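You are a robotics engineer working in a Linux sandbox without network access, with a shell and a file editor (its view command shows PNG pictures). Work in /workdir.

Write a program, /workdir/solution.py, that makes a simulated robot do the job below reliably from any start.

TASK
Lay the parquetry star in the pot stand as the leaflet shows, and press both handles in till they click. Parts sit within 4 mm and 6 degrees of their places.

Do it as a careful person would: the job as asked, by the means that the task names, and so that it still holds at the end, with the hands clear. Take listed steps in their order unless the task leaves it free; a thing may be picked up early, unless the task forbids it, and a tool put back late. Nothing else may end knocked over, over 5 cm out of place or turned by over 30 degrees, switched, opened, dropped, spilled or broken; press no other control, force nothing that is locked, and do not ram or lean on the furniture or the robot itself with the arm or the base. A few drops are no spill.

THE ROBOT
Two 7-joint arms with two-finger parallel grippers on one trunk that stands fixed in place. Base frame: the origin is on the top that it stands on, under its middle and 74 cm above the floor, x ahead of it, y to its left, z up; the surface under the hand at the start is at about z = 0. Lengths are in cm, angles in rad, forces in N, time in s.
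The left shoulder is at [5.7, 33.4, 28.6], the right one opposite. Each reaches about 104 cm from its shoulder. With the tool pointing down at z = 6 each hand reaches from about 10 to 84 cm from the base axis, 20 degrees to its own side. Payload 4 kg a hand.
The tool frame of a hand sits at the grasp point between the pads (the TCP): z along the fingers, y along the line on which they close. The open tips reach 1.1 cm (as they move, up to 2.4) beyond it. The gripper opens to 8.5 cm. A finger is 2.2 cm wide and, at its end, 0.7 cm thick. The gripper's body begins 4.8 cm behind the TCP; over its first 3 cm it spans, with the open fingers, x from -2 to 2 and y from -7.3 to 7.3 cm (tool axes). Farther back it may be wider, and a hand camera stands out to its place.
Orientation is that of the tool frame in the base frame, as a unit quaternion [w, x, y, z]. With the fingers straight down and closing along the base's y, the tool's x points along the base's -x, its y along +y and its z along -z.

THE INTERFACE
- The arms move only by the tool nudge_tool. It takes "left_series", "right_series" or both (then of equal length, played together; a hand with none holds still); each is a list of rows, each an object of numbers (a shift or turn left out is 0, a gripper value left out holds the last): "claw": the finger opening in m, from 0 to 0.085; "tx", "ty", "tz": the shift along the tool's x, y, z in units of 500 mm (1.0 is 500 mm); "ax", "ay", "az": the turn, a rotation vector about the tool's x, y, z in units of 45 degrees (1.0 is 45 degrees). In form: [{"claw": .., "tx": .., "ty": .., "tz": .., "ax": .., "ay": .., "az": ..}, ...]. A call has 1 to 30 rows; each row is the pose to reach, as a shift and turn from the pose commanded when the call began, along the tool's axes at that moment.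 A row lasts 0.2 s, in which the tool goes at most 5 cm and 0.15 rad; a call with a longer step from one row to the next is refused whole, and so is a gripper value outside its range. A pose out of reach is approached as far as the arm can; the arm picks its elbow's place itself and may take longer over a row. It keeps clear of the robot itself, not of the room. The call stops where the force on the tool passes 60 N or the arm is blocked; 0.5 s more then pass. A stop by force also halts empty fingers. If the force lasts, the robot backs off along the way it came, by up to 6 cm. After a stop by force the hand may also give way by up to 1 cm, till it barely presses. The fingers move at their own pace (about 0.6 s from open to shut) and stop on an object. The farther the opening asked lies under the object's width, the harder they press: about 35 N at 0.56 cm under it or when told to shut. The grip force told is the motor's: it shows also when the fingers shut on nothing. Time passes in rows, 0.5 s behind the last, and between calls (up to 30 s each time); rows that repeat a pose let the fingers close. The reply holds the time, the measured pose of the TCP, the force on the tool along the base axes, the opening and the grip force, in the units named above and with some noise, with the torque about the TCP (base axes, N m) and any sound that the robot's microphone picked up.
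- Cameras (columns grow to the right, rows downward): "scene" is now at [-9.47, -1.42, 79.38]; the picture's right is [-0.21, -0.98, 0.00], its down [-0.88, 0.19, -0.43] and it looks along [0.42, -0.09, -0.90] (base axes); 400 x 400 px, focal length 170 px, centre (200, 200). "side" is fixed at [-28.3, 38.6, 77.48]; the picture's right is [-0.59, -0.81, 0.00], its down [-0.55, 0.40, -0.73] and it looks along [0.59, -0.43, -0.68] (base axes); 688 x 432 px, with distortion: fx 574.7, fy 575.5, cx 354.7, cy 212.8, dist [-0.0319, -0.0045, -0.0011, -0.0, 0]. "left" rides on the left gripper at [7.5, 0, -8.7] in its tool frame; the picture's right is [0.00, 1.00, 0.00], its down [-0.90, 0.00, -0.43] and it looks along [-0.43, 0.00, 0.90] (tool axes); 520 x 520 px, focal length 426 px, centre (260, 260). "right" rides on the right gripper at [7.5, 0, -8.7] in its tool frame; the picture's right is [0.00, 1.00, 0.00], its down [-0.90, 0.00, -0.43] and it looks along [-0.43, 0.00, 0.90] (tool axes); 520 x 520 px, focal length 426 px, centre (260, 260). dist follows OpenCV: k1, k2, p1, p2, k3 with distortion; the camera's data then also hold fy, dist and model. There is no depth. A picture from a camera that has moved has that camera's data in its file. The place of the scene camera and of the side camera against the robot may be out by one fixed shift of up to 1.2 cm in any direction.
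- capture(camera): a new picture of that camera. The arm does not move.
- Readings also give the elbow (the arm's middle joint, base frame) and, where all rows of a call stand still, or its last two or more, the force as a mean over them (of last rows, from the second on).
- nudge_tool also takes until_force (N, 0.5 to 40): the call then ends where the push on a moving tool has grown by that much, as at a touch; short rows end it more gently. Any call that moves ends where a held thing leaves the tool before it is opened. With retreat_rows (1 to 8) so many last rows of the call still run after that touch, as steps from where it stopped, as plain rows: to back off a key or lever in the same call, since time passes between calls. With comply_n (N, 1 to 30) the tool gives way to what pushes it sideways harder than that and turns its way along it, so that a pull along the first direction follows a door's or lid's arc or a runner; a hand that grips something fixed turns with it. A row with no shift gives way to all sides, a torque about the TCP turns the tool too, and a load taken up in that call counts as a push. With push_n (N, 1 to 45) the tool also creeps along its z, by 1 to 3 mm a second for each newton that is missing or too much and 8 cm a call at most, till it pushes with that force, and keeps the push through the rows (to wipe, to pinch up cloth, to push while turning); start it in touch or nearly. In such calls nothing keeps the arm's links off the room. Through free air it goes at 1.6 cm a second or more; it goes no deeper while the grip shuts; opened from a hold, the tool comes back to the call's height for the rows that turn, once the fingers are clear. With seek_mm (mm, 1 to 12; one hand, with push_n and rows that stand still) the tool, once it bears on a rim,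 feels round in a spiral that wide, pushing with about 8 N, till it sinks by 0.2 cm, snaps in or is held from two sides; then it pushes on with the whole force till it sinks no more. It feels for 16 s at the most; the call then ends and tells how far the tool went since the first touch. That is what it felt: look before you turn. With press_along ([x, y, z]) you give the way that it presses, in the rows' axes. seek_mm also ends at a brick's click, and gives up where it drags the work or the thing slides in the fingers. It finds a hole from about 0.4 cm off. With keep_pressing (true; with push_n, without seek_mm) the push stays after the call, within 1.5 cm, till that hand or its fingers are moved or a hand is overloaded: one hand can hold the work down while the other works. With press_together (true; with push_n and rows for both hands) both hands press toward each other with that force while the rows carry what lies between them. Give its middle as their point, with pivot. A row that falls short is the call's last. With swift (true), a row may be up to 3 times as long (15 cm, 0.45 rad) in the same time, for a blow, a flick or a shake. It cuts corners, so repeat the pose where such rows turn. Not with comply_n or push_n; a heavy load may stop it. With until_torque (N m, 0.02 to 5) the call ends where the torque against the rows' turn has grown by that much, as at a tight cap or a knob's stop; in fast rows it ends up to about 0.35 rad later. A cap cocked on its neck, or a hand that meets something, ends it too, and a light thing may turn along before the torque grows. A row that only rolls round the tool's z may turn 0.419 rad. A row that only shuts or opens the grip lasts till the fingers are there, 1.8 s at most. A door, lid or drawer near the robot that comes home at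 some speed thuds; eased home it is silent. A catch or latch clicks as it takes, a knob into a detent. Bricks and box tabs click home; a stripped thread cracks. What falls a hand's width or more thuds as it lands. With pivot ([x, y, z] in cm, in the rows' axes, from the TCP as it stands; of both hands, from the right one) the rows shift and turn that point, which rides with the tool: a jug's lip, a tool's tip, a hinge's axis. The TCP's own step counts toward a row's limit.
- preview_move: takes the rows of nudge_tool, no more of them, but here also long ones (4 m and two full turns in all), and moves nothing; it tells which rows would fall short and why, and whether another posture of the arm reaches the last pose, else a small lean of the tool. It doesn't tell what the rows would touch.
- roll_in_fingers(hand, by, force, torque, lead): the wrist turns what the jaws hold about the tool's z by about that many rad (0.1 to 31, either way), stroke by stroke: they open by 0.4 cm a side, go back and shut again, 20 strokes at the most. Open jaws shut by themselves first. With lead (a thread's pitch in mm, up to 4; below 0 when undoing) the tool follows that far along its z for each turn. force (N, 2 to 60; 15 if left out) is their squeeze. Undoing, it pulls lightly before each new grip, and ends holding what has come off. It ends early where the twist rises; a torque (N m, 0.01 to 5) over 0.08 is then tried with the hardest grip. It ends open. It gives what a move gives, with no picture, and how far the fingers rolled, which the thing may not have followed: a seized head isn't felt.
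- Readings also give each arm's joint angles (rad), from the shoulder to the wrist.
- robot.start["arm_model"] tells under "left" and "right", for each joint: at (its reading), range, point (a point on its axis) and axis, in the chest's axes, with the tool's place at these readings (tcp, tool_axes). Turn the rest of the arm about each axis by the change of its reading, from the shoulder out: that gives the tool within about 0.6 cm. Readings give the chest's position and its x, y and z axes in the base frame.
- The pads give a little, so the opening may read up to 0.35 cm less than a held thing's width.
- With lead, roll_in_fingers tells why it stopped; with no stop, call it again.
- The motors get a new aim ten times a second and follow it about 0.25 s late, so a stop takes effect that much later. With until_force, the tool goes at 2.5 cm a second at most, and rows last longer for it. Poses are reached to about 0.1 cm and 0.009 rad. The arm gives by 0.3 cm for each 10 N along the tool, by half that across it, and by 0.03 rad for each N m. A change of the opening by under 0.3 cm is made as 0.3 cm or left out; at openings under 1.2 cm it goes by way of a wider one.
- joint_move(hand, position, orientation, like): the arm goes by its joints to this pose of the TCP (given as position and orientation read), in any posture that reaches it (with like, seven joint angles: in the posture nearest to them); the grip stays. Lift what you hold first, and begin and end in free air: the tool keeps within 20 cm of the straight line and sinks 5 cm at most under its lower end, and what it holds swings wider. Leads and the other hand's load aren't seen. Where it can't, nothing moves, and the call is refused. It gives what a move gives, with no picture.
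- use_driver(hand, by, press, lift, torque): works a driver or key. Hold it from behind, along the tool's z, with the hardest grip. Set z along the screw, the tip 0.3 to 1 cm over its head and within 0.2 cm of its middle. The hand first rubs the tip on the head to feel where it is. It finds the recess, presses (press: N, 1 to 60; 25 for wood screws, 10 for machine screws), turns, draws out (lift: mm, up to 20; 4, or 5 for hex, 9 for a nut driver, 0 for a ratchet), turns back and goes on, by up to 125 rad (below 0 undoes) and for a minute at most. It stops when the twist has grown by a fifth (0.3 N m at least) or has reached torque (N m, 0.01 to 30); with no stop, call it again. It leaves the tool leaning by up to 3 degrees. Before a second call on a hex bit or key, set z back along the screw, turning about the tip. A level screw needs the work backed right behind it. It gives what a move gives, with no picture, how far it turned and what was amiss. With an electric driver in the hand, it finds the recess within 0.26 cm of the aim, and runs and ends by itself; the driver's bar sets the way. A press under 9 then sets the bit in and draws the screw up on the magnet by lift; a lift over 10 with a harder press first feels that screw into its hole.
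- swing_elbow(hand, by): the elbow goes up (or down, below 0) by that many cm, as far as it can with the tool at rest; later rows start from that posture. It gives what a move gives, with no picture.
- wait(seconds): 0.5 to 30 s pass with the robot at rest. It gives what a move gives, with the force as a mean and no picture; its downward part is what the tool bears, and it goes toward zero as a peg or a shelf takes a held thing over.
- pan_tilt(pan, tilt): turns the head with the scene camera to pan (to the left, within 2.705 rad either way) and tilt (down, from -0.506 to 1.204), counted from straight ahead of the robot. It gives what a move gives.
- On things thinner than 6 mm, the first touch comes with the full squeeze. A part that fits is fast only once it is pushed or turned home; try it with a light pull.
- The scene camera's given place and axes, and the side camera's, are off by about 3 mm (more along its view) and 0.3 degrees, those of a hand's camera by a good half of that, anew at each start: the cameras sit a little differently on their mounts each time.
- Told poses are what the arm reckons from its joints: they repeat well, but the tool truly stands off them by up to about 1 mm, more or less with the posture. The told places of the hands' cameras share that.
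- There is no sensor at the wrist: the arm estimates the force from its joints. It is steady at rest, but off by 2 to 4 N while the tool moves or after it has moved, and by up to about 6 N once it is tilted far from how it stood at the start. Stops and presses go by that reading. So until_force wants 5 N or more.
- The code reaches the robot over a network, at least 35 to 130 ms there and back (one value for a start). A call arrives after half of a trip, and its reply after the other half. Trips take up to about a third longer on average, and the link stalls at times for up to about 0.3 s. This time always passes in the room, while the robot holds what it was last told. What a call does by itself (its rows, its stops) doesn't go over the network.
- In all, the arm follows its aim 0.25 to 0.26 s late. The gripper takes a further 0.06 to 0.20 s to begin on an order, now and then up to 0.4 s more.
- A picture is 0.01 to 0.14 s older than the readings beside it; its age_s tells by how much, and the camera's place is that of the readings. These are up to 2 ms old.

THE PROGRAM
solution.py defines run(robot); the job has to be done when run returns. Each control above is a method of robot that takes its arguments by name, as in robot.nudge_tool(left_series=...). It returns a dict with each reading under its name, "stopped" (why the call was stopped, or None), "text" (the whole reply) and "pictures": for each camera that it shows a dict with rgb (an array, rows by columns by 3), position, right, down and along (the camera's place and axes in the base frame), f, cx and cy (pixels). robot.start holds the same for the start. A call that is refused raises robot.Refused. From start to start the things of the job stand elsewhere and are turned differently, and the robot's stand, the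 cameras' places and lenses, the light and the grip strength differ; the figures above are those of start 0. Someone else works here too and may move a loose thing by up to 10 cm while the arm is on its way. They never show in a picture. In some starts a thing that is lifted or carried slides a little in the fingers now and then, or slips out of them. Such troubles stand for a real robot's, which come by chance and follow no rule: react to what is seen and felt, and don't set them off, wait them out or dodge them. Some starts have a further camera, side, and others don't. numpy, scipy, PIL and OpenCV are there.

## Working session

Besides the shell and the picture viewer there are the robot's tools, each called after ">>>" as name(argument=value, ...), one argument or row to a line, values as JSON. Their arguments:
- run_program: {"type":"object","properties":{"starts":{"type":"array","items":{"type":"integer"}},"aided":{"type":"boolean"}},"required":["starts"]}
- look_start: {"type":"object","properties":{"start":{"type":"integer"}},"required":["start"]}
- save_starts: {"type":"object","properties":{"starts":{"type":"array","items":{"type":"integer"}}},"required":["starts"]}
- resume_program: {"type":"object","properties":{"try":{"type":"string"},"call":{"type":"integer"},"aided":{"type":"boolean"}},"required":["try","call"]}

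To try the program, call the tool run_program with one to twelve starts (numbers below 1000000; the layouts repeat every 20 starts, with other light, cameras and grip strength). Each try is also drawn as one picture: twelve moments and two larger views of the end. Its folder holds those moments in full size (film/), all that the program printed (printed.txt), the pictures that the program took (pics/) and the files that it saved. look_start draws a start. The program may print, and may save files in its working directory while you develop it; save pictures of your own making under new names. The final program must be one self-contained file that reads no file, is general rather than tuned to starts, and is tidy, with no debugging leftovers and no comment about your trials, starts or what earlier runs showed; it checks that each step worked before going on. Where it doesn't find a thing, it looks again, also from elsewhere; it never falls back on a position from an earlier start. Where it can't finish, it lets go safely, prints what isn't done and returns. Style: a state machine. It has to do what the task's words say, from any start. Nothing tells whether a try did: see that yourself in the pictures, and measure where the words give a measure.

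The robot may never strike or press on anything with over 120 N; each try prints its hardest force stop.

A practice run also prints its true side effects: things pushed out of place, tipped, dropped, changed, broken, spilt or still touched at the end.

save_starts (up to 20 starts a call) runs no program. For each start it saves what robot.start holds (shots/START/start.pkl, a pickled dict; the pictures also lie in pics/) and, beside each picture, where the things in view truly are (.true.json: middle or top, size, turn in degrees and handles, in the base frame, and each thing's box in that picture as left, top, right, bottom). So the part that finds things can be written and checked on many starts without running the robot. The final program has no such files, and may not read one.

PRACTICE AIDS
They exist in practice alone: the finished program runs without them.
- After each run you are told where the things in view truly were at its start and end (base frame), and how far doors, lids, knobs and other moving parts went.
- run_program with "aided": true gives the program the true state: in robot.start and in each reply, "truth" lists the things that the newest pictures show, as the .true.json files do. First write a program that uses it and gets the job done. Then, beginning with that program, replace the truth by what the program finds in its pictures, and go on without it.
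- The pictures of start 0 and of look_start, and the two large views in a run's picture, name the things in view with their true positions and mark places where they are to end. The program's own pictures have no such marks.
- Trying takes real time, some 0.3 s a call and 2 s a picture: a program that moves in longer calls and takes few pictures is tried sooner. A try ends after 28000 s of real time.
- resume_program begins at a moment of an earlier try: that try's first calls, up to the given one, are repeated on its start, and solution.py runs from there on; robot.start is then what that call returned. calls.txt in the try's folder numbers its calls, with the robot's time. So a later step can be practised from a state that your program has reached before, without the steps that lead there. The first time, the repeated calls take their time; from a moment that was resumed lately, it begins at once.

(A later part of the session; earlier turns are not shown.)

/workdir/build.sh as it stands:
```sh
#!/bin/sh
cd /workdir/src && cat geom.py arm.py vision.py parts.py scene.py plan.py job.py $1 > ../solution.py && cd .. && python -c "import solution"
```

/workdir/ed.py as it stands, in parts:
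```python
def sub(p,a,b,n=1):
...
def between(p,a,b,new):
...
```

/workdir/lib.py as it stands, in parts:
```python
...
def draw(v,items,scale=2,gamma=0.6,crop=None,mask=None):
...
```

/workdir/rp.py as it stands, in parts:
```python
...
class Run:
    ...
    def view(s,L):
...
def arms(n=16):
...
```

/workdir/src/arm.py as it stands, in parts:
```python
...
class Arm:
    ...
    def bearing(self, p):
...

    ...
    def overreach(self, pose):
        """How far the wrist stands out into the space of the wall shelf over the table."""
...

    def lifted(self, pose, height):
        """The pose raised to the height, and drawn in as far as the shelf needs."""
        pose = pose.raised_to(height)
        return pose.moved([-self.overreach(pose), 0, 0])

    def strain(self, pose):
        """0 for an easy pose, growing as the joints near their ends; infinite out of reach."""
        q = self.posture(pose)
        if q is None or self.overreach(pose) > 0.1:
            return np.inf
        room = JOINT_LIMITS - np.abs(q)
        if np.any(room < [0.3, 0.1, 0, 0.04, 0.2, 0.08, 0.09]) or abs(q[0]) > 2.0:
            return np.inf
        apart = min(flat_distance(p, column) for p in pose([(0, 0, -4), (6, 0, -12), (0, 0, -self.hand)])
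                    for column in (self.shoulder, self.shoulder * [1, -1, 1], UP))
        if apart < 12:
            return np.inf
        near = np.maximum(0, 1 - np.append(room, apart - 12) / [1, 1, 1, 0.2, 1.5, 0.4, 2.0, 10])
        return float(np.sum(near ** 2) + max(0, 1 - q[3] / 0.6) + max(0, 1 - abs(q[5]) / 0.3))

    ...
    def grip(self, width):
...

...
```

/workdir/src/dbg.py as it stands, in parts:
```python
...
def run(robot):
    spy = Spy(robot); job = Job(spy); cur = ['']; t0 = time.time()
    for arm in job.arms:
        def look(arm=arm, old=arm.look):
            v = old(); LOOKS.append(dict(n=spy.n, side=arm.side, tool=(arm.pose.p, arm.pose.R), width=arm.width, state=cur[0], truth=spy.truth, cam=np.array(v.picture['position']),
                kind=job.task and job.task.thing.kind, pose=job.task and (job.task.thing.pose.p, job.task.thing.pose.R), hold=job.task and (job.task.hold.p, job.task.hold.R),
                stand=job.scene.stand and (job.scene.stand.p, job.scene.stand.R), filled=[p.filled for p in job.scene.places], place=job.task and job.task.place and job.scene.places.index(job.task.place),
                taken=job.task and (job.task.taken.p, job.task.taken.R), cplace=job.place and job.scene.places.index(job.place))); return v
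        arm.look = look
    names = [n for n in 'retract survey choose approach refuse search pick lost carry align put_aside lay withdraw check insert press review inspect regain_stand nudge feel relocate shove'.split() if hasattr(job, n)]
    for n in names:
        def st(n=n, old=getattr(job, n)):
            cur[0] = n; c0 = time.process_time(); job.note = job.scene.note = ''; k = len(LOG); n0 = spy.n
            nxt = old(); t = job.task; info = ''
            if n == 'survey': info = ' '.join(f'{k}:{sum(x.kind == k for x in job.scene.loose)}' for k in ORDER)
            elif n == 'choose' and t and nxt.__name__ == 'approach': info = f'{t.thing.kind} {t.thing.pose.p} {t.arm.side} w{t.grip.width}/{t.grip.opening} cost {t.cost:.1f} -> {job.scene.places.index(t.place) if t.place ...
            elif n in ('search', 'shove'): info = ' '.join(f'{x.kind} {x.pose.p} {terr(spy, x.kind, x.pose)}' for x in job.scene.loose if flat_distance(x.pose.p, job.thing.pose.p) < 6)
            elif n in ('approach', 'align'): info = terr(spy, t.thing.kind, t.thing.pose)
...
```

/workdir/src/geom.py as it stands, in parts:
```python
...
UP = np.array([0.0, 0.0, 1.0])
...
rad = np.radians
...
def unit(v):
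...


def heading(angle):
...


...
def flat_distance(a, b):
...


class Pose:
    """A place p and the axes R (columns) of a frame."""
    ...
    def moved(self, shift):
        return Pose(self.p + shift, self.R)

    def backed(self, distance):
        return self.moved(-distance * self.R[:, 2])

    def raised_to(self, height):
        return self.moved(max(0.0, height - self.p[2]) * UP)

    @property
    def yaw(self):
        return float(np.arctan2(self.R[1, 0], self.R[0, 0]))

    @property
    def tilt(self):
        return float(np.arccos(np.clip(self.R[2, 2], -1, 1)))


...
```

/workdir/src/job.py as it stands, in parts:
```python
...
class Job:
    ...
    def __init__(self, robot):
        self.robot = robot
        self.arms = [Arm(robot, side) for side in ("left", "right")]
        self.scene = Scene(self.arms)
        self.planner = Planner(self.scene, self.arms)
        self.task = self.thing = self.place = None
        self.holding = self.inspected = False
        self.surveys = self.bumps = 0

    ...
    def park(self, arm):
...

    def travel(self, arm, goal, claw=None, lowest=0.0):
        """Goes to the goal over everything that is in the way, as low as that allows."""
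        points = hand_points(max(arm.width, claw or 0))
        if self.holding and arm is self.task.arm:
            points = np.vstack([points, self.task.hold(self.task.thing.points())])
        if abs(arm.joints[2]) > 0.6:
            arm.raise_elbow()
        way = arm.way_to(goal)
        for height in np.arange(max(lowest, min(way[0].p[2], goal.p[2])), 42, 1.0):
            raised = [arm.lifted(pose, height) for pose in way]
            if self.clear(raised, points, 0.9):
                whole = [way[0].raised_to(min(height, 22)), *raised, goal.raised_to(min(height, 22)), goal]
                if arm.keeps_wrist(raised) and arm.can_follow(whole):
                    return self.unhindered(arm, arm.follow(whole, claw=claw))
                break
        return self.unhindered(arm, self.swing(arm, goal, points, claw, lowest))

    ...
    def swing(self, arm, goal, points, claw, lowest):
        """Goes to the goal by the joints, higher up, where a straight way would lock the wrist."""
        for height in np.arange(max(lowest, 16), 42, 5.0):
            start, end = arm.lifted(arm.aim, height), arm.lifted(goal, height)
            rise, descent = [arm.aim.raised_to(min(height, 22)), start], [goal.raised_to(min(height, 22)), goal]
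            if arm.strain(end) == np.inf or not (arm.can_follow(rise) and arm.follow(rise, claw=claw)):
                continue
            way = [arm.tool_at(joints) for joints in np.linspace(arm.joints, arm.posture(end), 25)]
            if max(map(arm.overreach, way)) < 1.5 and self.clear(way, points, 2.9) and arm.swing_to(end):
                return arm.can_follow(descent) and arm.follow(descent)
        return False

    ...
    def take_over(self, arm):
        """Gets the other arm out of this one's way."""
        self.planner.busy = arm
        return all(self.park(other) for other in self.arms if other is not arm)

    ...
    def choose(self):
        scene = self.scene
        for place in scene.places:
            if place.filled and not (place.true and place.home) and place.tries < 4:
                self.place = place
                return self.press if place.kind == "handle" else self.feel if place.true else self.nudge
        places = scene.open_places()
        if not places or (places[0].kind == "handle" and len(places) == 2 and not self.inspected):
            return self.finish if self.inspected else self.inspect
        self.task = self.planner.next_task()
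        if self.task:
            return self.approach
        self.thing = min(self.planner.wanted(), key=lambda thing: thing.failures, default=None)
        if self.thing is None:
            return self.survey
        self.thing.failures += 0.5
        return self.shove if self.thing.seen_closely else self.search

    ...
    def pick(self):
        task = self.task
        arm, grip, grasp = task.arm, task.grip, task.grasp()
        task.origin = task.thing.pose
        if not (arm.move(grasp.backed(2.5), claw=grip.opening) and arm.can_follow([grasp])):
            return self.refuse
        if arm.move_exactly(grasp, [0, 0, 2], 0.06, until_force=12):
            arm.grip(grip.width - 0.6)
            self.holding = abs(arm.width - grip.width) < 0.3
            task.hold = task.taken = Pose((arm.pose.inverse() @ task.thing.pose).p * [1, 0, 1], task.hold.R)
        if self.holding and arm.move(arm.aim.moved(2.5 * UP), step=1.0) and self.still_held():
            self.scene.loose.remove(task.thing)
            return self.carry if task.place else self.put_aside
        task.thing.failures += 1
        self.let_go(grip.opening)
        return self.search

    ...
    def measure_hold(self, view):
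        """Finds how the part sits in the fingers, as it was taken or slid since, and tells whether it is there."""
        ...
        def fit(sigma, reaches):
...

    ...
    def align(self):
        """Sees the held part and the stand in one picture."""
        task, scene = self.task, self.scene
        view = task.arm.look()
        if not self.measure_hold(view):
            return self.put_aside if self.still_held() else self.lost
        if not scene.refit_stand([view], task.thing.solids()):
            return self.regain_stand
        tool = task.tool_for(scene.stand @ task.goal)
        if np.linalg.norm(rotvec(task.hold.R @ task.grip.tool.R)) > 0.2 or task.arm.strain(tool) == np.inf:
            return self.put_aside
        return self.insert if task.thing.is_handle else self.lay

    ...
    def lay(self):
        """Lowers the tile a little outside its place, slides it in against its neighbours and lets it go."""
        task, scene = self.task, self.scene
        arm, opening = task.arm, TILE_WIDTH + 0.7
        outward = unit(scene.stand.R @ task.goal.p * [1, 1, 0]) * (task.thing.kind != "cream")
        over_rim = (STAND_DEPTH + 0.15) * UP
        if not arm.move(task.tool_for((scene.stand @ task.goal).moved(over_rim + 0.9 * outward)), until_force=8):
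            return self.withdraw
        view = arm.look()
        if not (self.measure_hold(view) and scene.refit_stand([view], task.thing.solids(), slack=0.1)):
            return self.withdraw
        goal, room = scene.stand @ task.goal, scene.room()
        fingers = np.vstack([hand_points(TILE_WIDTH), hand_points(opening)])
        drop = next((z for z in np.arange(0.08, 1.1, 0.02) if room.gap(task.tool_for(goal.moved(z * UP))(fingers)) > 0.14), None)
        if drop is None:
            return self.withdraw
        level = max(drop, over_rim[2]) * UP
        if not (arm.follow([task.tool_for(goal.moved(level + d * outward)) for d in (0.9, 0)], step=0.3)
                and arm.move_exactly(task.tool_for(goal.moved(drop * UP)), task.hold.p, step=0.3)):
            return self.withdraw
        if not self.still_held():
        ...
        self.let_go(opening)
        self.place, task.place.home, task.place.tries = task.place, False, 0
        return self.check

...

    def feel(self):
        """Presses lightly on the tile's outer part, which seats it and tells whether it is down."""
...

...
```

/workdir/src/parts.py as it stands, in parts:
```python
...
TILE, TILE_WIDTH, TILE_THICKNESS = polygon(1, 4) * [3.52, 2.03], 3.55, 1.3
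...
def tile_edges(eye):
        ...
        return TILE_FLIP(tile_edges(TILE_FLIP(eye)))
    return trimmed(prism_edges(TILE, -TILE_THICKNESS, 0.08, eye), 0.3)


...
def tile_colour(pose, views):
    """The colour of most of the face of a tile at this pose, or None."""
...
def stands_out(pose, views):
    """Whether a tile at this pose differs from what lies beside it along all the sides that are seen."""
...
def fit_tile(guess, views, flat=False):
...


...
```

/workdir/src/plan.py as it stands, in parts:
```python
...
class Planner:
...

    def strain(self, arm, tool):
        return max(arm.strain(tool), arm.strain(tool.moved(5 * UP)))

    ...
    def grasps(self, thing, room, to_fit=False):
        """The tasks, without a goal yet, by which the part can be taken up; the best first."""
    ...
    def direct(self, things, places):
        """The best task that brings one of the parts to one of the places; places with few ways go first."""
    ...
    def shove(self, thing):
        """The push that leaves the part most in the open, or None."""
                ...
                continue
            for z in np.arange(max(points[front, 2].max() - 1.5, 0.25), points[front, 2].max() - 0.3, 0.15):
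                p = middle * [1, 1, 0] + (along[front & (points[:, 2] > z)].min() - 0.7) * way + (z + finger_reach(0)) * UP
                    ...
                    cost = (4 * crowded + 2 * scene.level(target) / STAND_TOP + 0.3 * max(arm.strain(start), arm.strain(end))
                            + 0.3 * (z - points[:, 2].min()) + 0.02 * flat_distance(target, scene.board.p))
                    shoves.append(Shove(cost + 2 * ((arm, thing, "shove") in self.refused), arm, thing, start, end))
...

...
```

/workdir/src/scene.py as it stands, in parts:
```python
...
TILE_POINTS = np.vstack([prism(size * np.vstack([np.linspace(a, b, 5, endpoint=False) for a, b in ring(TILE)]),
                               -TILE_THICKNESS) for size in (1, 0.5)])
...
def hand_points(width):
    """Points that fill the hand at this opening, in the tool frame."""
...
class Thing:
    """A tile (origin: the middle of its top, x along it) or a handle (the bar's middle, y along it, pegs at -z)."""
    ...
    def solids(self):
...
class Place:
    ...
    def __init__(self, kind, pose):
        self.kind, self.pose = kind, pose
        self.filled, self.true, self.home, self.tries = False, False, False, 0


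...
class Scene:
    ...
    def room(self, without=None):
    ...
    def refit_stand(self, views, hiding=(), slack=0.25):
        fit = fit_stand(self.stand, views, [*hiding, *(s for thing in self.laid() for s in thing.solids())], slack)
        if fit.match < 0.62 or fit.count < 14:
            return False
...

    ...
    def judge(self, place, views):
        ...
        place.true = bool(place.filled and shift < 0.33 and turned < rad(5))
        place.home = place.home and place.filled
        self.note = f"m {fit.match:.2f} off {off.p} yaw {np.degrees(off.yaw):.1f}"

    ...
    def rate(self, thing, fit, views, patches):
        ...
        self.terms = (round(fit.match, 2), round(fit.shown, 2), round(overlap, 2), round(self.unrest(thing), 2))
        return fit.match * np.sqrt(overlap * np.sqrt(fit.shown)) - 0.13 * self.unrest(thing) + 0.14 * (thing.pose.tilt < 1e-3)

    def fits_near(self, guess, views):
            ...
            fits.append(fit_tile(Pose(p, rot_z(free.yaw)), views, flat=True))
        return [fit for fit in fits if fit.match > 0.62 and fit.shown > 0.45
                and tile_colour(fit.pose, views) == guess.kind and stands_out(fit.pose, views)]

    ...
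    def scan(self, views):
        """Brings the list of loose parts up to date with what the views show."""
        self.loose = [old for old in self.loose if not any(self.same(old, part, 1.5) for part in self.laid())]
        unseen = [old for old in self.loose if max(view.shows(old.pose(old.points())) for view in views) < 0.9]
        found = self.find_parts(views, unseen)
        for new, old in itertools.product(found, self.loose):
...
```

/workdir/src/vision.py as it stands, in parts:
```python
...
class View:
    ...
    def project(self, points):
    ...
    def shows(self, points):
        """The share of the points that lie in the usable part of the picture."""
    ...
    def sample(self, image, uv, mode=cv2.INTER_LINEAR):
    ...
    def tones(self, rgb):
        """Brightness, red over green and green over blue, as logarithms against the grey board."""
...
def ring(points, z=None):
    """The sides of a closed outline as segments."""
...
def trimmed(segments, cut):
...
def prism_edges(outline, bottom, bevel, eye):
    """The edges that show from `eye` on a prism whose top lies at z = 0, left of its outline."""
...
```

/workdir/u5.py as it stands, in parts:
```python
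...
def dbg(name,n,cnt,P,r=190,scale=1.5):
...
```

```bash
cd /workdir && cat > e1.py <<'EOF'
from ed import *
between('arm.py','    def lifted','    def strain','''    def lifted(self, pose, height):
        """The pose raised to the height, and drawn in as far as the arm's length and the shelf need."""
        if height <= pose.p[2]:
            return pose
        pose = pose.moved((height - pose.p[2]) * UP)
        wrist = pose.backed(self.hand).p
        reach = np.sqrt(max(0.0, (self.upper + self.fore - 1) ** 2 - (wrist[2] - self.shoulder[2]) ** 2))
        pose = pose.moved(min(0.0, reach - flat_distance(wrist, self.shoulder)) * heading(self.bearing(wrist)))
        return pose.moved([-self.overreach(pose), 0, 0])

''')
between('geom.py','    def raised_to','    @property','')
sub('arm.py','max(0, 1 - q[3] / 0.6)','2 * max(0, 1 - q[3] / 0.65)')
sub('job.py','whole = [way[0].raised_to(min(height, 22)), *raised, goal.raised_to(min(height, 22)), goal]','whole = [arm.lifted(way[0], min(height, 14)), *raised, arm.lifted(goal, min(height, 14)), goal]')
sub('job.py','[arm.aim.raised_to(min(height, 22)), start], [goal.raised_to(min(height, 22)), goal]','[arm.lifted(arm.aim, 14), start], [arm.lifted(goal, 14), goal]')
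sub('job.py','''        points = hand_points(max(arm.width, claw or 0))
''','''        if arm is self.planner.busy and not self.way_is_free:
            return False
        points = hand_points(max(arm.width, claw or 0))
''')
sub('job.py','''        return all(self.park(other) for other in self.arms if other is not arm)''','''        self.way_is_free = all(self.park(other) for other in self.arms if other is not arm)''')
sub('job.py','self.holding = self.inspected = False','self.holding = self.inspected = self.way_is_free = False')
# stand fit with few edges
sub('scene.py','if fit.match < 0.62 or fit.count < 14:','if fit.match < 0.62 + 0.02 * max(0, 16 - fit.count) or fit.count < 8:')
sub('job.py','''        if not (self.measure_hold(view) and scene.refit_stand([view], task.thing.solids(), slack=0.1)):
            return self.withdraw
''','''        if not self.measure_hold(view):
            return self.withdraw
        scene.refit_stand([view], task.thing.solids(), slack=0.1)
''')
# tiles on edge
sub('parts.py','''    return trimmed(prism_edges(TILE, -TILE_THICKNESS, 0.08, eye), 0.3)
''','''    if unit(eye)[2] > 0.3:
        return trimmed(prism_edges(TILE, -TILE_THICKNESS, 0.08, eye), 0.3)
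    down = TILE_THICKNESS * UP
    faces = [(a, b, b - down, a - down) for a, b in ring(TILE, 0.0) if np.cross(b - a, UP) @ (eye - a) > 0]
    return trimmed(np.vstack([ring(face) for face in faces] + [ring(TILE, 0.0)] * int(eye[2] > 0)), 0.2)
''')
sub('scene.py','''        return [fit for fit in fits if fit.match > 0.62 and fit.shown > 0.45
                and tile_colour(fit.pose, views) == guess.kind and stands_out(fit.pose, views)]''','''        return [fit for fit in fits if fit.match > 0.62 and fit.shown > 0.45 and (
            fit.pose.tilt > rad(50) or tile_colour(fit.pose, views) == guess.kind and stands_out(fit.pose, views))]''')
sub('scene.py','+ 0.14 * (thing.pose.tilt < 1e-3)','+ 0.14 * (thing.pose.tilt < 1e-3)')
sub('plan.py','max(points[front, 2].max() - 1.5, 0.25)','max(points[front, 2].max() - 1.0, 0.25)')
sub('plan.py','''+ 0.3 * (z - points[:, 2].min()) + 0.02 * flat_distance(target, scene.board.p))''','''+ 0.02 * flat_distance(target, scene.board.p) - 3 * abs(way @ thing.pose.R[:, 2]))''')
sub('scene.py','''        unseen = [old for old in self.loose if max(view.shows(old.pose(old.points())) for view in views) < 0.9]
''','''        unseen = [old for old in self.loose if not any(
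            view.shows(old.pose(old.points())) > 0.9 and unit(view.camera.p - old.pose.p)[2] > 0.6 for view in views)]
''')
# lay again what lies askew
sub('scene.py','''        place.home = place.home and place.filled
''','''        place.home, place.seen = place.home and place.filled, fit.pose
''')
sub('scene.py','''self.kind, self.pose = kind, pose
        self.filled''','''self.kind, self.pose, self.seen = kind, pose, None
        self.filled''')
sub('job.py','self.feel if place.true else self.nudge','self.feel if place.true else self.correct')
sub('job.py','''    def feel(self):''','''    def correct(self):
        """Takes a tile that lies off its place to lay it again, where there is room for the fingers."""
        scene, place = self.scene, self.place
        place.filled = False
        thing = Thing(place.kind, place.seen)
        task = self.planner.direct([thing], [place]) if place.tries < 2 else None
        if not task:
            place.filled = True
            return self.nudge
        place.tries += 1
        scene.loose.append(thing)
        return self.choose

    def feel(self):''')
sub('job.py','self.place, task.place.home, task.place.tries = task.place, False, 0','self.place, task.place.home = task.place, False')
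sub('job.py','''            self.holding = abs(arm.width - grip.width) < 0.3
''','''            self.holding = abs(arm.width - grip.width) < 0.3
            self.note = f"width {arm.width:.2f}/{grip.width}"
''')
sub('dbg.py',"'retract survey","'retract correct survey")
EOF
python e1.py && ./build.sh dbg.py && python - <<'EOF'
from u5 import *
a=dbg('016_start202',202,3,[31.7,-18.7,2.7])+dbg('016_start202',334,3,[31.7,-18.7,2.7]); dbg('016_start202',267,8,[31.7,-18.7,2.7])
R=Run('016_start202'); Ls=[L for L in R.looks if L['n']>=334][:3]; V=[R.view(L) for L in Ls]; S=R.scene(Ls[-1]); S.scan(V); P=Planner(S,arms(2))
for t in S.loose:
    if t.kind=='black': s=P.shove(t); print(t.pose.p,t.pose.R[:,2],len(list(P.grasps(t,S.room(t)))),s and (round(s.cost,2),s.arm.side,s.start.p,s.end.p))
EOF
```

```text
016_start202 202
   0.62 black [ 31.92 -19.54   2.98] 86 (0.76, 1.0, 0.69, 0.07)
   0.61 black [ 31.92 -19.54   2.97] 86 (0.74, 1.0, 0.69, 0.06)
   0.61 black [ 31.91 -19.54   2.97] 86 (0.74, 1.0, 0.69, 0.06)
   0.59 black [ 31.92 -19.54   2.98] 86 (0.72, 1.0, 0.69, 0.07)
016_start202 334
   0.74 black [ 31.73 -19.43   2.71] 90 (0.9, 1.0, 0.67, 0.0)
   0.74 black [ 31.63 -18.12   2.8 ] 89 (0.91, 1.0, 0.66, 0.05)
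   0.73 black [ 31.59 -18.13   2.67] 90 (0.89, 1.0, 0.67, 0.01)
   0.72 black [ 31.81 -19.35   2.97] 89 (0.91, 1.0, 0.67, 0.2)
016_start202 267
   0.78 black [ 31.83 -19.29   2.8 ] 88 (0.96, 1.0, 0.85, 0.82)
   0.75 black [ 31.79 -19.27   2.7 ] 89 (0.97, 1.0, 0.86, 1.17)
[ 31.73 -19.43   2.71] [ 0.09 -1.    0.  ] 0 (np.float64(-1.28), 'left', array([ 32.32, -16.33,   5.9 ]), array([ 31.36, -19.91,   5.9 ]))
```

>>> resume_program(
  try="016_start202",
  call=267,
  aided=true,
)

```text
start 202: the program ran to its end; ended at 1278 s after 635 calls; force stops 0; side effects: none; picture: runs/017_start202/film.png
truly, at the start (base frame, cm): cream diamond middle [27.0, 19.3, 1.6], turned 24.0 degrees; black diamond middle [16.0, 12.1, 1.6], turned 109.0 degrees; cream diamond middle [18.2, -28.7, 1.6], turned -14.0 degrees; black diamond middle [27.0, -22.1, 1.6], turned 24.0 degrees; cream diamond middle [39.2, 17.0, 1.6], turned 10.0 degrees; black diamond middle [35.8, -28.7, 1.6], turned -8.0 degrees; red diamond middle [46.1, 25.0, 0.7], turned -165.0 degrees; red diamond middle [16.1, 21.4, 1.6], turned -93.0 degrees; red diamond middle [31.7, 32.7, 1.1], turned 112.0 degrees; red diamond middle [18.2, -21.5, 1.6], turned -14.0 degrees; red diamond middle [35.8, -21.5, 1.6], turned -8.0 degrees; red diamond middle [27.0, -29.3, 1.6], turned 24.0 degrees; bar handle middle [34.5, 25.5, 1.5], turned 82.0 degrees; bar handle middle [26.8, -41.2, 1.3], turned -65.0 degrees; parquetry leaflet middle [55.2, -9.1, 13.3], turned -87.0 degrees; pot stand middle [27.0, -5.0, 1.8], turned -90.0 degrees
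truly, at the end (base frame, cm): cream diamond middle [30.1, -3.2, 2.6], turned 30.0 degrees; black diamond middle [27.0, -1.4, 2.6], turned 90.0 degrees; cream diamond middle [26.9, -8.5, 2.6], turned -90.0 degrees; black diamond middle [30.1, -6.8, 2.6], turned -30.0 degrees; cream diamond middle [23.9, -3.2, 2.6], turned -30.0 degrees; black diamond middle [23.8, -6.8, 2.6], turned -150.0 degrees; red diamond middle [20.7, -4.9, 2.6], turned 90.0 degrees; red diamond middle [33.3, -4.8, 2.6], turned -90.0 degrees; red diamond middle [23.9, -10.4, 2.6], turned -30.0 degrees; red diamond middle [30.1, -10.5, 2.6], turned 30.0 degrees; red diamond middle [23.9, 0.4, 2.6], turned 30.0 degrees; red diamond middle [30.1, 0.5, 2.6], turned -29.0 degrees; bar handle middle [27.0, 4.8, 3.8], turned -90.0 degrees; bar handle middle [27.0, -14.8, 3.8], turned 90.0 degrees
The star is laid and both handles have clicked.
1278s sim 782s real {'retract': 1, 'survey': 1, 'inspect': 4, 'feel': 12, 'search': 6, 'shove': 1, 'approach': 16, 'pick': 16, 'lay': 9, 'withdraw': 3, 'put_aside': 3, 'lost': 3, 'insert': 2, 'press': 2, 'refuse': 1}
```

>>> run_program(
  starts=[204,205,207,208,210,211,212,213],
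  aided=true,
)

```text
start 204: the program ran to its end; ended at 905 s after 640 calls; force stops 0; side effects: none; picture: runs/018_start204/film.png
truly, at the start (base frame, cm): cream diamond middle [32.0, 14.3, 1.6], turned 24.0 degrees; black diamond middle [23.2, 6.5, 1.6], turned -14.0 degrees; cream diamond middle [23.2, -33.7, 1.6], turned -14.0 degrees; black diamond middle [32.0, -27.1, 1.6], turned 24.0 degrees; cream diamond middle [40.8, 6.5, 1.6], turned -8.0 degrees; black diamond middle [45.8, -34.6, 1.5], turned 79.0 degrees; red diamond middle [32.0, 7.1, 1.6], turned 24.0 degrees; red diamond middle [23.2, 13.7, 1.6], turned -14.0 degrees; red diamond middle [43.3, 15.6, 1.6], turned 139.0 degrees; red diamond middle [23.2, -26.5, 1.6], turned -14.0 degrees; red diamond middle [40.8, -26.5, 1.6], turned -8.0 degrees; red diamond middle [32.4, -36.4, 1.6], turned 12.0 degrees; bar handle middle [33.5, 29.5, 0.6], turned 160.0 degrees; bar handle middle [31.9, -47.5, 1.1], turned -61.0 degrees; parquetry leaflet middle [61.6, -8.7, 13.3], turned -88.0 degrees; pot stand middle [32.0, -10.0, 1.8], turned -90.0 degrees
truly, at the end (base frame, cm): cream diamond middle [28.9, -8.2, 2.6], turned -30.0 degrees; black diamond middle [35.1, -11.7, 2.6], turned -30.0 degrees; cream diamond middle [31.9, -13.5, 2.6], turned -90.0 degrees; black diamond middle [32.0, -6.4, 2.6], turned 90.0 degrees; cream diamond middle [35.1, -8.1, 2.6], turned 30.0 degrees; black diamond middle [28.8, -11.8, 2.6], turned -150.0 degrees; red diamond middle [35.1, -4.6, 2.6], turned -30.0 degrees; red diamond middle [28.9, -4.6, 2.6], turned 30.0 degrees; red diamond middle [25.7, -9.9, 2.6], turned 90.0 degrees; red diamond middle [28.9, -15.4, 2.6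], turned -30.0 degrees; red diamond middle [38.2, -9.9, 2.6], turned 90.0 degrees; red diamond middle [35.1, -15.4, 2.6], turned 30.0 degrees; bar handle middle [32.0, -0.2, 3.8], turned 90.0 degrees; bar handle middle [32.0, -19.8, 3.8], turned 90.0 degrees
The star is laid and both handles have clicked.
905s sim 836s real {'retract': 1, 'survey': 1, 'approach': 17, 'pick': 17, 'lay': 13, 'feel': 12, 'correct': 1, 'search': 1, 'inspect': 3, 'put_aside': 2, 'insert': 2, 'press': 2}

start 205: the program ran to its end; ended at 808 s after 605 calls; force stops 0; side effects: none; picture: runs/018_start205/film.png
truly, at the start (base frame, cm): cream diamond middle [33.1, 25.3, 1.6], turned 74.0 degrees; black diamond middle [23.2, 16.5, 1.6], turned -14.0 degrees; cream diamond middle [23.2, -23.7, 1.6], turned -14.0 degrees; black diamond middle [32.0, -17.1, 1.6], turned 24.0 degrees; cream diamond middle [37.9, 15.2, 1.6], turned -9.0 degrees; black diamond middle [42.2, -26.8, 1.6], turned -55.0 degrees; red diamond middle [33.4, 39.3, 0.7], turned 164.0 degrees; red diamond middle [23.5, 25.6, 1.6], turned -100.0 degrees; red diamond middle [40.5, 26.7, 1.6], turned 113.0 degrees; red diamond middle [23.2, -16.5, 1.6], turned -14.0 degrees; red diamond middle [42.8, -16.3, 1.6], turned 20.0 degrees; red diamond middle [32.0, -24.3, 1.6], turned 24.0 degrees; bar handle middle [50.5, 25.2, 0.6], turned 70.0 degrees; bar handle middle [38.5, -36.4, 1.2], turned -65.0 degrees; pot stand middle [32.0, 0.0, 1.8], turned -90.0 degrees; parquetry project board middle [32.0, 0.0, 1.2], turned -90.0 degrees
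truly, at the end (base frame, cm): cream diamond middle [28.8, 1.9, 2.6], turned -30.0 degrees; black diamond middle [29.1, -1.8, 2.6], turned 30.0 degrees; cream diamond middle [32.1, -3.7, 2.6], turned -90.0 degrees; black diamond middle [35.2, -1.8, 2.6], turned -30.0 degrees; cream diamond middle [35.2, 1.8, 2.6], turned 30.0 degrees; black diamond middle [32.1, 3.5, 2.6], turned 90.0 degrees; red diamond middle [25.8, -0.2, 2.6], turned 90.0 degrees; red diamond middle [29.0, 5.4, 2.6], turned -150.0 degrees; red diamond middle [38.3, -0.1, 2.6], turned 90.0 degrees; red diamond middle [35.2, -5.5, 2.6], turned 30.0 degrees; red diamond middle [35.1, 5.4, 2.6], turned -30.0 degrees; red diamond middle [28.8, -5.4, 2.6], turned -30.0 degrees; bar handle middle [32.0, 9.8, 3.8], turned -90.0 degrees; bar handle middle [32.0, -9.8, 3.8], turned -90.0 degrees
The star is laid and both handles have clicked.
808s sim 743s real {'retract': 1, 'survey': 1, 'approach': 15, 'pick': 15, 'search': 1, 'lay': 12, 'feel': 12, 'inspect': 2, 'insert': 2, 'press': 2}

start 207: the program ran to its end; ended at 1007 s after 741 calls; force stops 0; side effects: none; picture: runs/018_start207/film.png
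truly, at the start (base frame, cm): cream diamond middle [31.7, 30.5, 0.7], turned -9.0 degrees; black diamond middle [23.2, 6.5, 1.6], turned -14.0 degrees; cream diamond middle [23.2, -33.7, 1.6], turned -14.0 degrees; black diamond middle [32.0, -27.1, 1.6], turned 24.0 degrees; cream diamond middle [46.1, 2.5, 1.3], turned 86.0 degrees; black diamond middle [40.8, -33.7, 1.6], turned -8.0 degrees; red diamond middle [33.7, 11.7, 1.6], turned -46.0 degrees; red diamond middle [23.2, 13.7, 1.6], turned -14.0 degrees; red diamond middle [42.7, 15.1, 1.6], turned -130.0 degrees; red diamond middle [23.2, -26.5, 1.6], turned -14.0 degrees; red diamond middle [43.5, -26.1, 1.6], turned 74.0 degrees; red diamond middle [32.0, -34.3, 1.6], turned 24.0 degrees; bar handle middle [40.5, 25.1, 1.2], turned 40.0 degrees; bar handle middle [39.3, -44.5, 1.7], turned -88.0 degrees; parquetry leaflet middle [61.6, -5.4, 13.3], turned -89.0 degrees; pot stand middle [32.0, -10.0, 1.8], turned -90.0 degrees
truly, at the end (base frame, cm): cream diamond middle [35.2, -8.1, 2.6], turned 30.0 degrees; black diamond middle [35.1, -11.7, 2.6], turned -30.0 degrees; cream diamond middle [32.1, -13.6, 2.6], turned -90.0 degrees; black diamond middle [29.0, -11.7, 2.6], turned 30.0 degrees; cream diamond middle [28.9, -8.1, 2.6], turned 150.0 degrees; black diamond middle [32.0, -6.4, 2.6], turned 90.0 degrees; red diamond middle [28.8, -4.5, 2.6], turned -150.0 degrees; red diamond middle [35.1, -4.5, 2.6], turned -30.0 degrees; red diamond middle [35.2, -15.3, 2.6], turned -150.0 degrees; red diamond middle [25.8, -10.0, 2.6], turned -90.0 degrees; red diamond middle [38.3, -10.0, 2.6], turned 90.0 degrees; red diamond middle [28.8, -15.4, 2.6], turned -30.0 degrees; bar handle middle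 [32.0, -19.8, 3.8], turned 90.0 degrees; bar handle middle [32.0, -0.2, 3.8], turned 90.0 degrees
The star is laid and both handles have clicked.
1007s sim 888s real {'retract': 1, 'survey': 1, 'approach': 21, 'pick': 18, 'lay': 12, 'feel': 12, 'put_aside': 2, 'lost': 1, 'search': 3, 'inspect': 3, 'refuse': 1, 'shove': 1, 'insert': 2, 'press': 2}

start 208: the program ran to its end; ended at 848 s after 596 calls; force stops 0; side effects: none; picture: runs/018_start208/film.png
truly, at the start (base frame, cm): cream diamond middle [41.8, 18.7, 1.6], turned 171.0 degrees; black diamond middle [23.2, 11.5, 1.6], turned -14.0 degrees; cream diamond middle [23.2, -28.7, 1.6], turned -14.0 degrees; black diamond middle [32.0, -22.1, 1.6], turned 24.0 degrees; cream diamond middle [40.8, 11.5, 1.6], turned -8.0 degrees; black diamond middle [41.9, -31.5, 1.6], turned -92.0 degrees; red diamond middle [32.0, 12.1, 1.6], turned 24.0 degrees; red diamond middle [23.2, 18.7, 1.6], turned -14.0 degrees; red diamond middle [38.1, 38.5, 0.7], turned -67.0 degrees; red diamond middle [20.8, -21.6, 1.6], turned 165.0 degrees; red diamond middle [40.8, -21.5, 1.6], turned -8.0 degrees; red diamond middle [32.0, -29.3, 1.6], turned 24.0 degrees; bar handle middle [46.4, 26.1, 1.2], turned -19.0 degrees; bar handle middle [34.1, -41.3, 1.0], turned -91.0 degrees; parquetry leaflet middle [59.3, -12.0, 13.3], turned -96.0 degrees; pot stand middle [32.0, -5.0, 1.8], turned -90.0 degrees
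truly, at the end (base frame, cm): cream diamond middle [28.8, -3.1, 2.6], turned 150.0 degrees; black diamond middle [29.0, -6.8, 2.6], turned 30.0 degrees; cream diamond middle [32.0, -8.7, 2.6], turned -90.0 degrees; black diamond middle [35.1, -6.8, 2.6], turned -30.0 degrees; cream diamond middle [35.0, -3.2, 2.6], turned 30.0 degrees; black diamond middle [31.9, -1.3, 2.6], turned -90.0 degrees; red diamond middle [35.1, 0.4, 2.6], turned -30.0 degrees; red diamond middle [28.8, -10.4, 2.6], turned -30.0 degrees; red diamond middle [35.1, -10.5, 2.6], turned -150.0 degrees; red diamond middle [25.8, -5.1, 2.6], turned 90.0 degrees; red diamond middle [28.8, 0.4, 2.6], turned 30.0 degrees; red diamond middle [38.2, -5.1, 2.6], turned 90.0 degrees; bar handle middle [32.0, 4.8, 3.8], turned -90.0 degrees; bar handle middle [32.0, -14.8, 3.8], turned 90.0 degrees
The star is laid and both handles have clicked.
848s sim 759s real {'retract': 1, 'survey': 1, 'approach': 16, 'pick': 15, 'lay': 12, 'feel': 12, 'search': 1, 'inspect': 2, 'insert': 2, 'press': 2, 'put_aside': 1}

start 210: the program ran to its end; ended at 896 s after 666 calls; force stops 0; side effects: none; picture: runs/018_start210/film.png
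truly, at the start (base frame, cm): cream diamond middle [32.0, 14.3, 1.6], turned 24.0 degrees; black diamond middle [23.2, 6.5, 1.6], turned -14.0 degrees; cream diamond middle [23.2, -33.7, 1.6], turned -14.0 degrees; black diamond middle [32.0, -27.1, 1.6], turned 24.0 degrees; cream diamond middle [40.8, 6.5, 1.6], turned -8.0 degrees; black diamond middle [40.8, -33.7, 1.6], turned -8.0 degrees; red diamond middle [32.0, 7.1, 1.6], turned 24.0 degrees; red diamond middle [18.0, 13.7, 1.4], turned -173.0 degrees; red diamond middle [40.8, 13.7, 1.6], turned -8.0 degrees; red diamond middle [23.2, -26.5, 1.6], turned -14.0 degrees; red diamond middle [40.8, -26.5, 1.6], turned -8.0 degrees; red diamond middle [32.0, -34.3, 1.6], turned 24.0 degrees; bar handle middle [36.7, 26.6, 1.1], turned 106.0 degrees; bar handle middle [33.9, -45.2, 1.3], turned -84.0 degrees; parquetry leaflet middle [61.2, -3.8, 13.3], turned -89.0 degrees; pot stand middle [32.0, -10.0, 1.8], turned -90.0 degrees
truly, at the end (base frame, cm): cream diamond middle [28.9, -8.2, 2.6], turned -30.0 degrees; black diamond middle [35.2, -11.7, 2.6], turned -30.0 degrees; cream diamond middle [32.1, -13.6, 2.6], turned -89.0 degrees; black diamond middle [32.0, -6.4, 2.6], turned 90.0 degrees; cream diamond middle [35.2, -8.1, 2.6], turned 30.0 degrees; black diamond middle [28.8, -11.8, 2.6], turned 30.0 degrees; red diamond middle [35.0, -4.5, 2.6], turned -30.0 degrees; red diamond middle [28.9, -15.4, 2.6], turned 151.0 degrees; red diamond middle [28.8, -4.6, 2.6], turned 30.0 degrees; red diamond middle [25.7, -10.1, 2.6], turned -90.0 degrees; red diamond middle [38.3, -10.0, 2.6], turned 90.0 degrees; red diamond middle [35.2, -15.5, 2.6], turned 30.0 degrees; bar handle middle [32.0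, -19.8, 3.8], turned 90.0 degrees; bar handle middle [32.0, -0.2, 3.8], turned -90.0 degrees
The star is laid and both handles have clicked.
896s sim 832s real {'retract': 1, 'survey': 1, 'approach': 20, 'pick': 16, 'lay': 12, 'feel': 12, 'refuse': 4, 'search': 2, 'inspect': 2, 'insert': 2, 'press': 2}

start 211: the program ran to its end; ended at 2347 s after 1392 calls; force stops 0; side effects: none; picture: runs/018_start211/film.png
truly, at the start (base frame, cm): cream diamond middle [32.0, 19.3, 1.6], turned 24.0 degrees; black diamond middle [23.2, 11.5, 1.6], turned -14.0 degrees; cream diamond middle [23.2, -28.7, 1.6], turned -14.0 degrees; black diamond middle [32.0, -22.1, 1.6], turned 24.0 degrees; cream diamond middle [41.6, 12.5, 1.6], turned 99.0 degrees; black diamond middle [40.8, -28.7, 1.6], turned -8.0 degrees; red diamond middle [32.0, 12.1, 1.6], turned 24.0 degrees; red diamond middle [18.9, 20.0, 1.6], turned 40.0 degrees; red diamond middle [44.3, 23.7, 1.6], turned -51.0 degrees; red diamond middle [23.2, -21.5, 1.6], turned -14.0 degrees; red diamond middle [40.8, -21.5, 1.6], turned -8.0 degrees; red diamond middle [32.0, -29.3, 1.6], turned 24.0 degrees; bar handle middle [35.0, 30.5, 1.3], turned 79.0 degrees; bar handle middle [39.3, -35.9, 1.5], turned -171.0 degrees; pot stand middle [32.0, -5.0, 1.8], turned -90.0 degrees; parquetry project board middle [32.0, -5.0, 1.2], turned -90.0 degrees
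truly, at the end (base frame, cm): cream diamond middle [35.0, -3.3, 2.6], turned 30.0 degrees; black diamond middle [23.2, 11.5, 1.6], turned -14.0 degrees; cream diamond middle [29.0, -3.1, 2.6], turned -30.0 degrees; black diamond middle [32.0, -22.1, 1.6], turned 24.0 degrees; cream diamond middle [35.6, 19.4, 1.6], turned 93.0 degrees; black diamond middle [40.8, -28.7, 1.6], turned -8.0 degrees; red diamond middle [32.0, 12.1, 1.6], turned 24.0 degrees; red diamond middle [18.9, 20.0, 1.6], turned 40.0 degrees; red diamond middle [44.3, 23.7, 1.6], turned -51.0 degrees; red diamond middle [23.2, -21.5, 1.6], turned -14.0 degrees; red diamond middle [40.8, -21.5, 1.6], turned -8.0 degrees; red diamond middle [32.0, -29.3, 1.6], turned 24.0 degrees; bar handle middle [35.0, 30.5, 1.3], turned 79.0 degrees; bar handle middle [39.3, -35.9, 1.5], turned -171.0 degrees
Not done: 1 cream not in place; 3 black not in place; 6 red not in place; 2 handle not in place
2347s sim 2040s real {'retract': 1, 'survey': 1, 'approach': 82, 'search': 78, 'refuse': 1, 'pick': 3, 'lay': 2, 'feel': 2}

start 212: the program ran to its end; ended at 1353 s after 953 calls; force stops 0; side effects: none; picture: runs/018_start212/film.png
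truly, at the start (base frame, cm): cream diamond middle [27.0, 19.3, 1.6], turned 24.0 degrees; black diamond middle [18.2, 11.5, 1.6], turned -14.0 degrees; cream diamond middle [18.2, -28.7, 1.6], turned -14.0 degrees; black diamond middle [27.0, -22.1, 1.6], turned 24.0 degrees; cream diamond middle [39.7, 15.7, 1.6], turned -130.0 degrees; black diamond middle [35.8, -28.7, 1.6], turned -8.0 degrees; red diamond middle [27.0, 12.1, 1.6], turned 24.0 degrees; red diamond middle [18.2, 18.7, 1.6], turned -14.0 degrees; red diamond middle [41.6, 24.5, 1.3], turned 146.0 degrees; red diamond middle [18.2, -21.5, 1.6], turned -14.0 degrees; red diamond middle [35.8, -21.5, 1.6], turned -8.0 degrees; red diamond middle [27.0, -29.3, 1.6], turned 24.0 degrees; bar handle middle [33.9, 26.8, 1.5], turned 4.0 degrees; bar handle middle [36.5, -36.8, 1.5], turned -179.0 degrees; parquetry leaflet middle [55.6, -6.7, 13.3], turned -87.0 degrees; pot stand middle [27.0, -5.0, 1.8], turned -90.0 degrees
truly, at the end (base frame, cm): cream diamond middle [24.0, -3.1, 2.6], turned -30.0 degrees; black diamond middle [24.0, -6.7, 2.6], turned 30.0 degrees; cream diamond middle [27.1, -8.7, 2.6], turned -90.0 degrees; black diamond middle [30.0, -6.7, 2.6], turned -30.0 degrees; cream diamond middle [30.1, -3.1, 2.6], turned -150.0 degrees; black diamond middle [27.1, -1.3, 2.6], turned -90.0 degrees; red diamond middle [30.2, 0.5, 2.6], turned -30.0 degrees; red diamond middle [30.2, -10.4, 2.6], turned 30.0 degrees; red diamond middle [33.2, -5.0, 2.6], turned 90.0 degrees; red diamond middle [23.8, -10.4, 2.6], turned -30.0 degrees; red diamond middle [23.9, 0.5, 2.6], turned 30.0 degrees; red diamond middle [20.9, -4.9, 2.6], turned -89.0 degrees; bar handle middle [27.0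, 4.8, 3.8], turned -90.0 degrees; bar handle middle [27.0, -14.8, 3.8], turned 90.0 degrees
The star is laid and both handles have clicked.
1353s sim 1159s real {'retract': 1, 'survey': 5, 'approach': 20, 'pick': 19, 'lay': 11, 'feel': 12, 'search': 4, 'lost': 3, 'inspect': 7, 'refuse': 1, 'put_aside': 2, 'insert': 2, 'press': 2}

start 213: the program ran to its end; ended at 1076 s after 769 calls; force stops 0; side effects: none; picture: runs/018_start213/film.png
truly, at the start (base frame, cm): cream diamond middle [41.8, 19.0, 1.6], turned -17.0 degrees; black diamond middle [23.2, 6.5, 1.6], turned -14.0 degrees; cream diamond middle [23.2, -33.7, 1.6], turned -14.0 degrees; black diamond middle [32.0, -27.1, 1.6], turned 24.0 degrees; cream diamond middle [40.8, 6.5, 1.6], turned -8.0 degrees; black diamond middle [40.8, -33.7, 1.6], turned -8.0 degrees; red diamond middle [32.0, 7.1, 1.6], turned 24.0 degrees; red diamond middle [19.3, 16.2, 1.6], turned 93.0 degrees; red diamond middle [35.2, 28.1, 1.1], turned -92.0 degrees; red diamond middle [23.2, -26.5, 1.6], turned -14.0 degrees; red diamond middle [40.8, -26.5, 1.6], turned -8.0 degrees; red diamond middle [32.0, -34.3, 1.6], turned 24.0 degrees; bar handle middle [33.1, 16.7, 1.5], turned -164.0 degrees; bar handle middle [22.8, -46.3, 1.2], turned -102.0 degrees; parquetry leaflet middle [58.8, -18.0, 13.3], turned -94.0 degrees; pot stand middle [32.0, -10.0, 1.8], turned -90.0 degrees
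truly, at the end (base frame, cm): cream diamond middle [29.0, -8.2, 2.6], turned -30.0 degrees; black diamond middle [35.1, -11.7, 2.6], turned -30.0 degrees; cream diamond middle [32.1, -13.7, 2.6], turned -90.0 degrees; black diamond middle [32.0, -6.3, 2.6], turned 90.0 degrees; cream diamond middle [35.2, -8.1, 2.6], turned 30.0 degrees; black diamond middle [29.0, -11.8, 2.6], turned 29.0 degrees; red diamond middle [35.1, -4.5, 2.6], turned -30.0 degrees; red diamond middle [28.8, -4.6, 2.6], turned 31.0 degrees; red diamond middle [35.3, -15.3, 2.6], turned -150.0 degrees; red diamond middle [28.9, -15.4, 2.6], turned -31.0 degrees; red diamond middle [38.3, -10.0, 2.6], turned 89.0 degrees; red diamond middle [25.8, -10.0, 2.6], turned 88.0 degrees; bar handle middle [32.0, -0.2, 3.8], turned 90.0 degrees; bar handle middle [32.0, -19.8, 3.8], turned 90.0 degrees
The star is laid and both handles have clicked.
1076s sim 984s real {'retract': 1, 'survey': 2, 'approach': 23, 'pick': 18, 'lay': 13, 'feel': 12, 'lost': 1, 'search': 2, 'inspect': 3, 'withdraw': 2, 'refuse': 4, 'put_aside': 3, 'insert': 3, 'press': 2}
```

```bash
cd /workdir && sed -n '3,9p' runs/018_start211/log.txt | cut -c1-200;  tail -4 runs/018_start211/log.txt | cut -c1-200; python - <<'EOF'
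from u5 import *
R=Run('018_start211'); Ls=[L for L in R.looks if L['state']=='approach'][-2:]; n=Ls[0]['n']; P=Ls[0]['pose'][0]
a=dbg('018_start211',n,2,P); S=R.scene(Ls[0]); t=Thing('cream',Pose(*Ls[0]['pose'])); V=[R.view(L) for L in Ls]
f=fit_tile(t.pose,V,True); print(f.match,f.shown,tile_colour(f.pose,V),stands_out(f.pose,V))
for v in V:
    uv=v.project(t.pose(0.5*TILE_POINTS*[1,1,0])); print(np.median(v.tones(v.sample(v.rgb,uv)),axis=0),np.median(v.sample(v.rgb,uv),axis=0),v.tint)
cv2.imwrite('v/a.png',np.hstack([draw(v,[],scale=1) for v in V]))
EOF
```

```text
  37    53s choose>approach cream [41.54 12.52  2.19] right w3.55/4.7 cost 0.2 -> 0 q3 -0.61  cpu 0.5
  37    86s approach>search err [-0.06  0.02 -0.06] yaw -0.1 tilt 0.0/0  cpu 1.2
  45   101s search>choose cream [41.55 12.41  2.18] err [-0.05 -0.09 -0.07] yaw 0.6 tilt 0.0/0  cpu 4.3
  55   101s choose>approach cream [41.55 12.41  2.18] right w3.55/4.7 cost 0.2 -> 0 q3 0.13  cpu 0.5
  55   112s approach>search err [-0.05 -0.09 -0.07] yaw 0.6 tilt 0.0/0  cpu 1.6
  61   127s search>choose cream [41.54 12.41  2.14] err [-0.06 -0.09 -0.11] yaw 0.6 tilt 0.0/0  cpu 3.8
  71   127s choose>approach cream [41.54 12.41  2.14] right w3.55/4.7 cost 0.2 -> 0 q3 0.10  cpu 0.5
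1372  2325s feel>choose err [-0.12 -0.03 -0.04] yaw -0.2 tilt 0.0/0 high -0.06 F [-0.6  1.1  4.9] cpu 0.0
1377  2325s choose>approach cream [41.55 12.41  2.17] left w3.55/4.7 cost 1.1 -> 0 q3 -0.48  cpu 0.2
1377  2333s approach>pick err [0.   0.04 0.05] yaw -0.2 tilt 0.0/0  cpu 1.2
1384  2340s pick>search  width 2.91/3.55 cpu 0.0
018_start211 1380
   0.87 cream [41.6  12.54  2.3 ] 0 (0.91, 1.0, 0.66, 0.1)
   0.87 cream [41.6  12.54  2.3 ] 0 (0.91, 1.0, 0.66, 0.1)
   0.75 cream [41.59 12.52  2.32] 3 (0.93, 1.0, 0.66, 0.02)
   0.75 cream [41.59 12.52  2.32] 3 (0.93, 1.0, 0.66, 0.02)
0.9103581746823454 1.0 cream True
[0.01 0.14 0.26] [106.46  97.07  68.6 ] [4.56 4.6  4.53]
[0.06 0.14 0.23] [110.71 101.53  74.35] [4.56 4.6  4.53]
```

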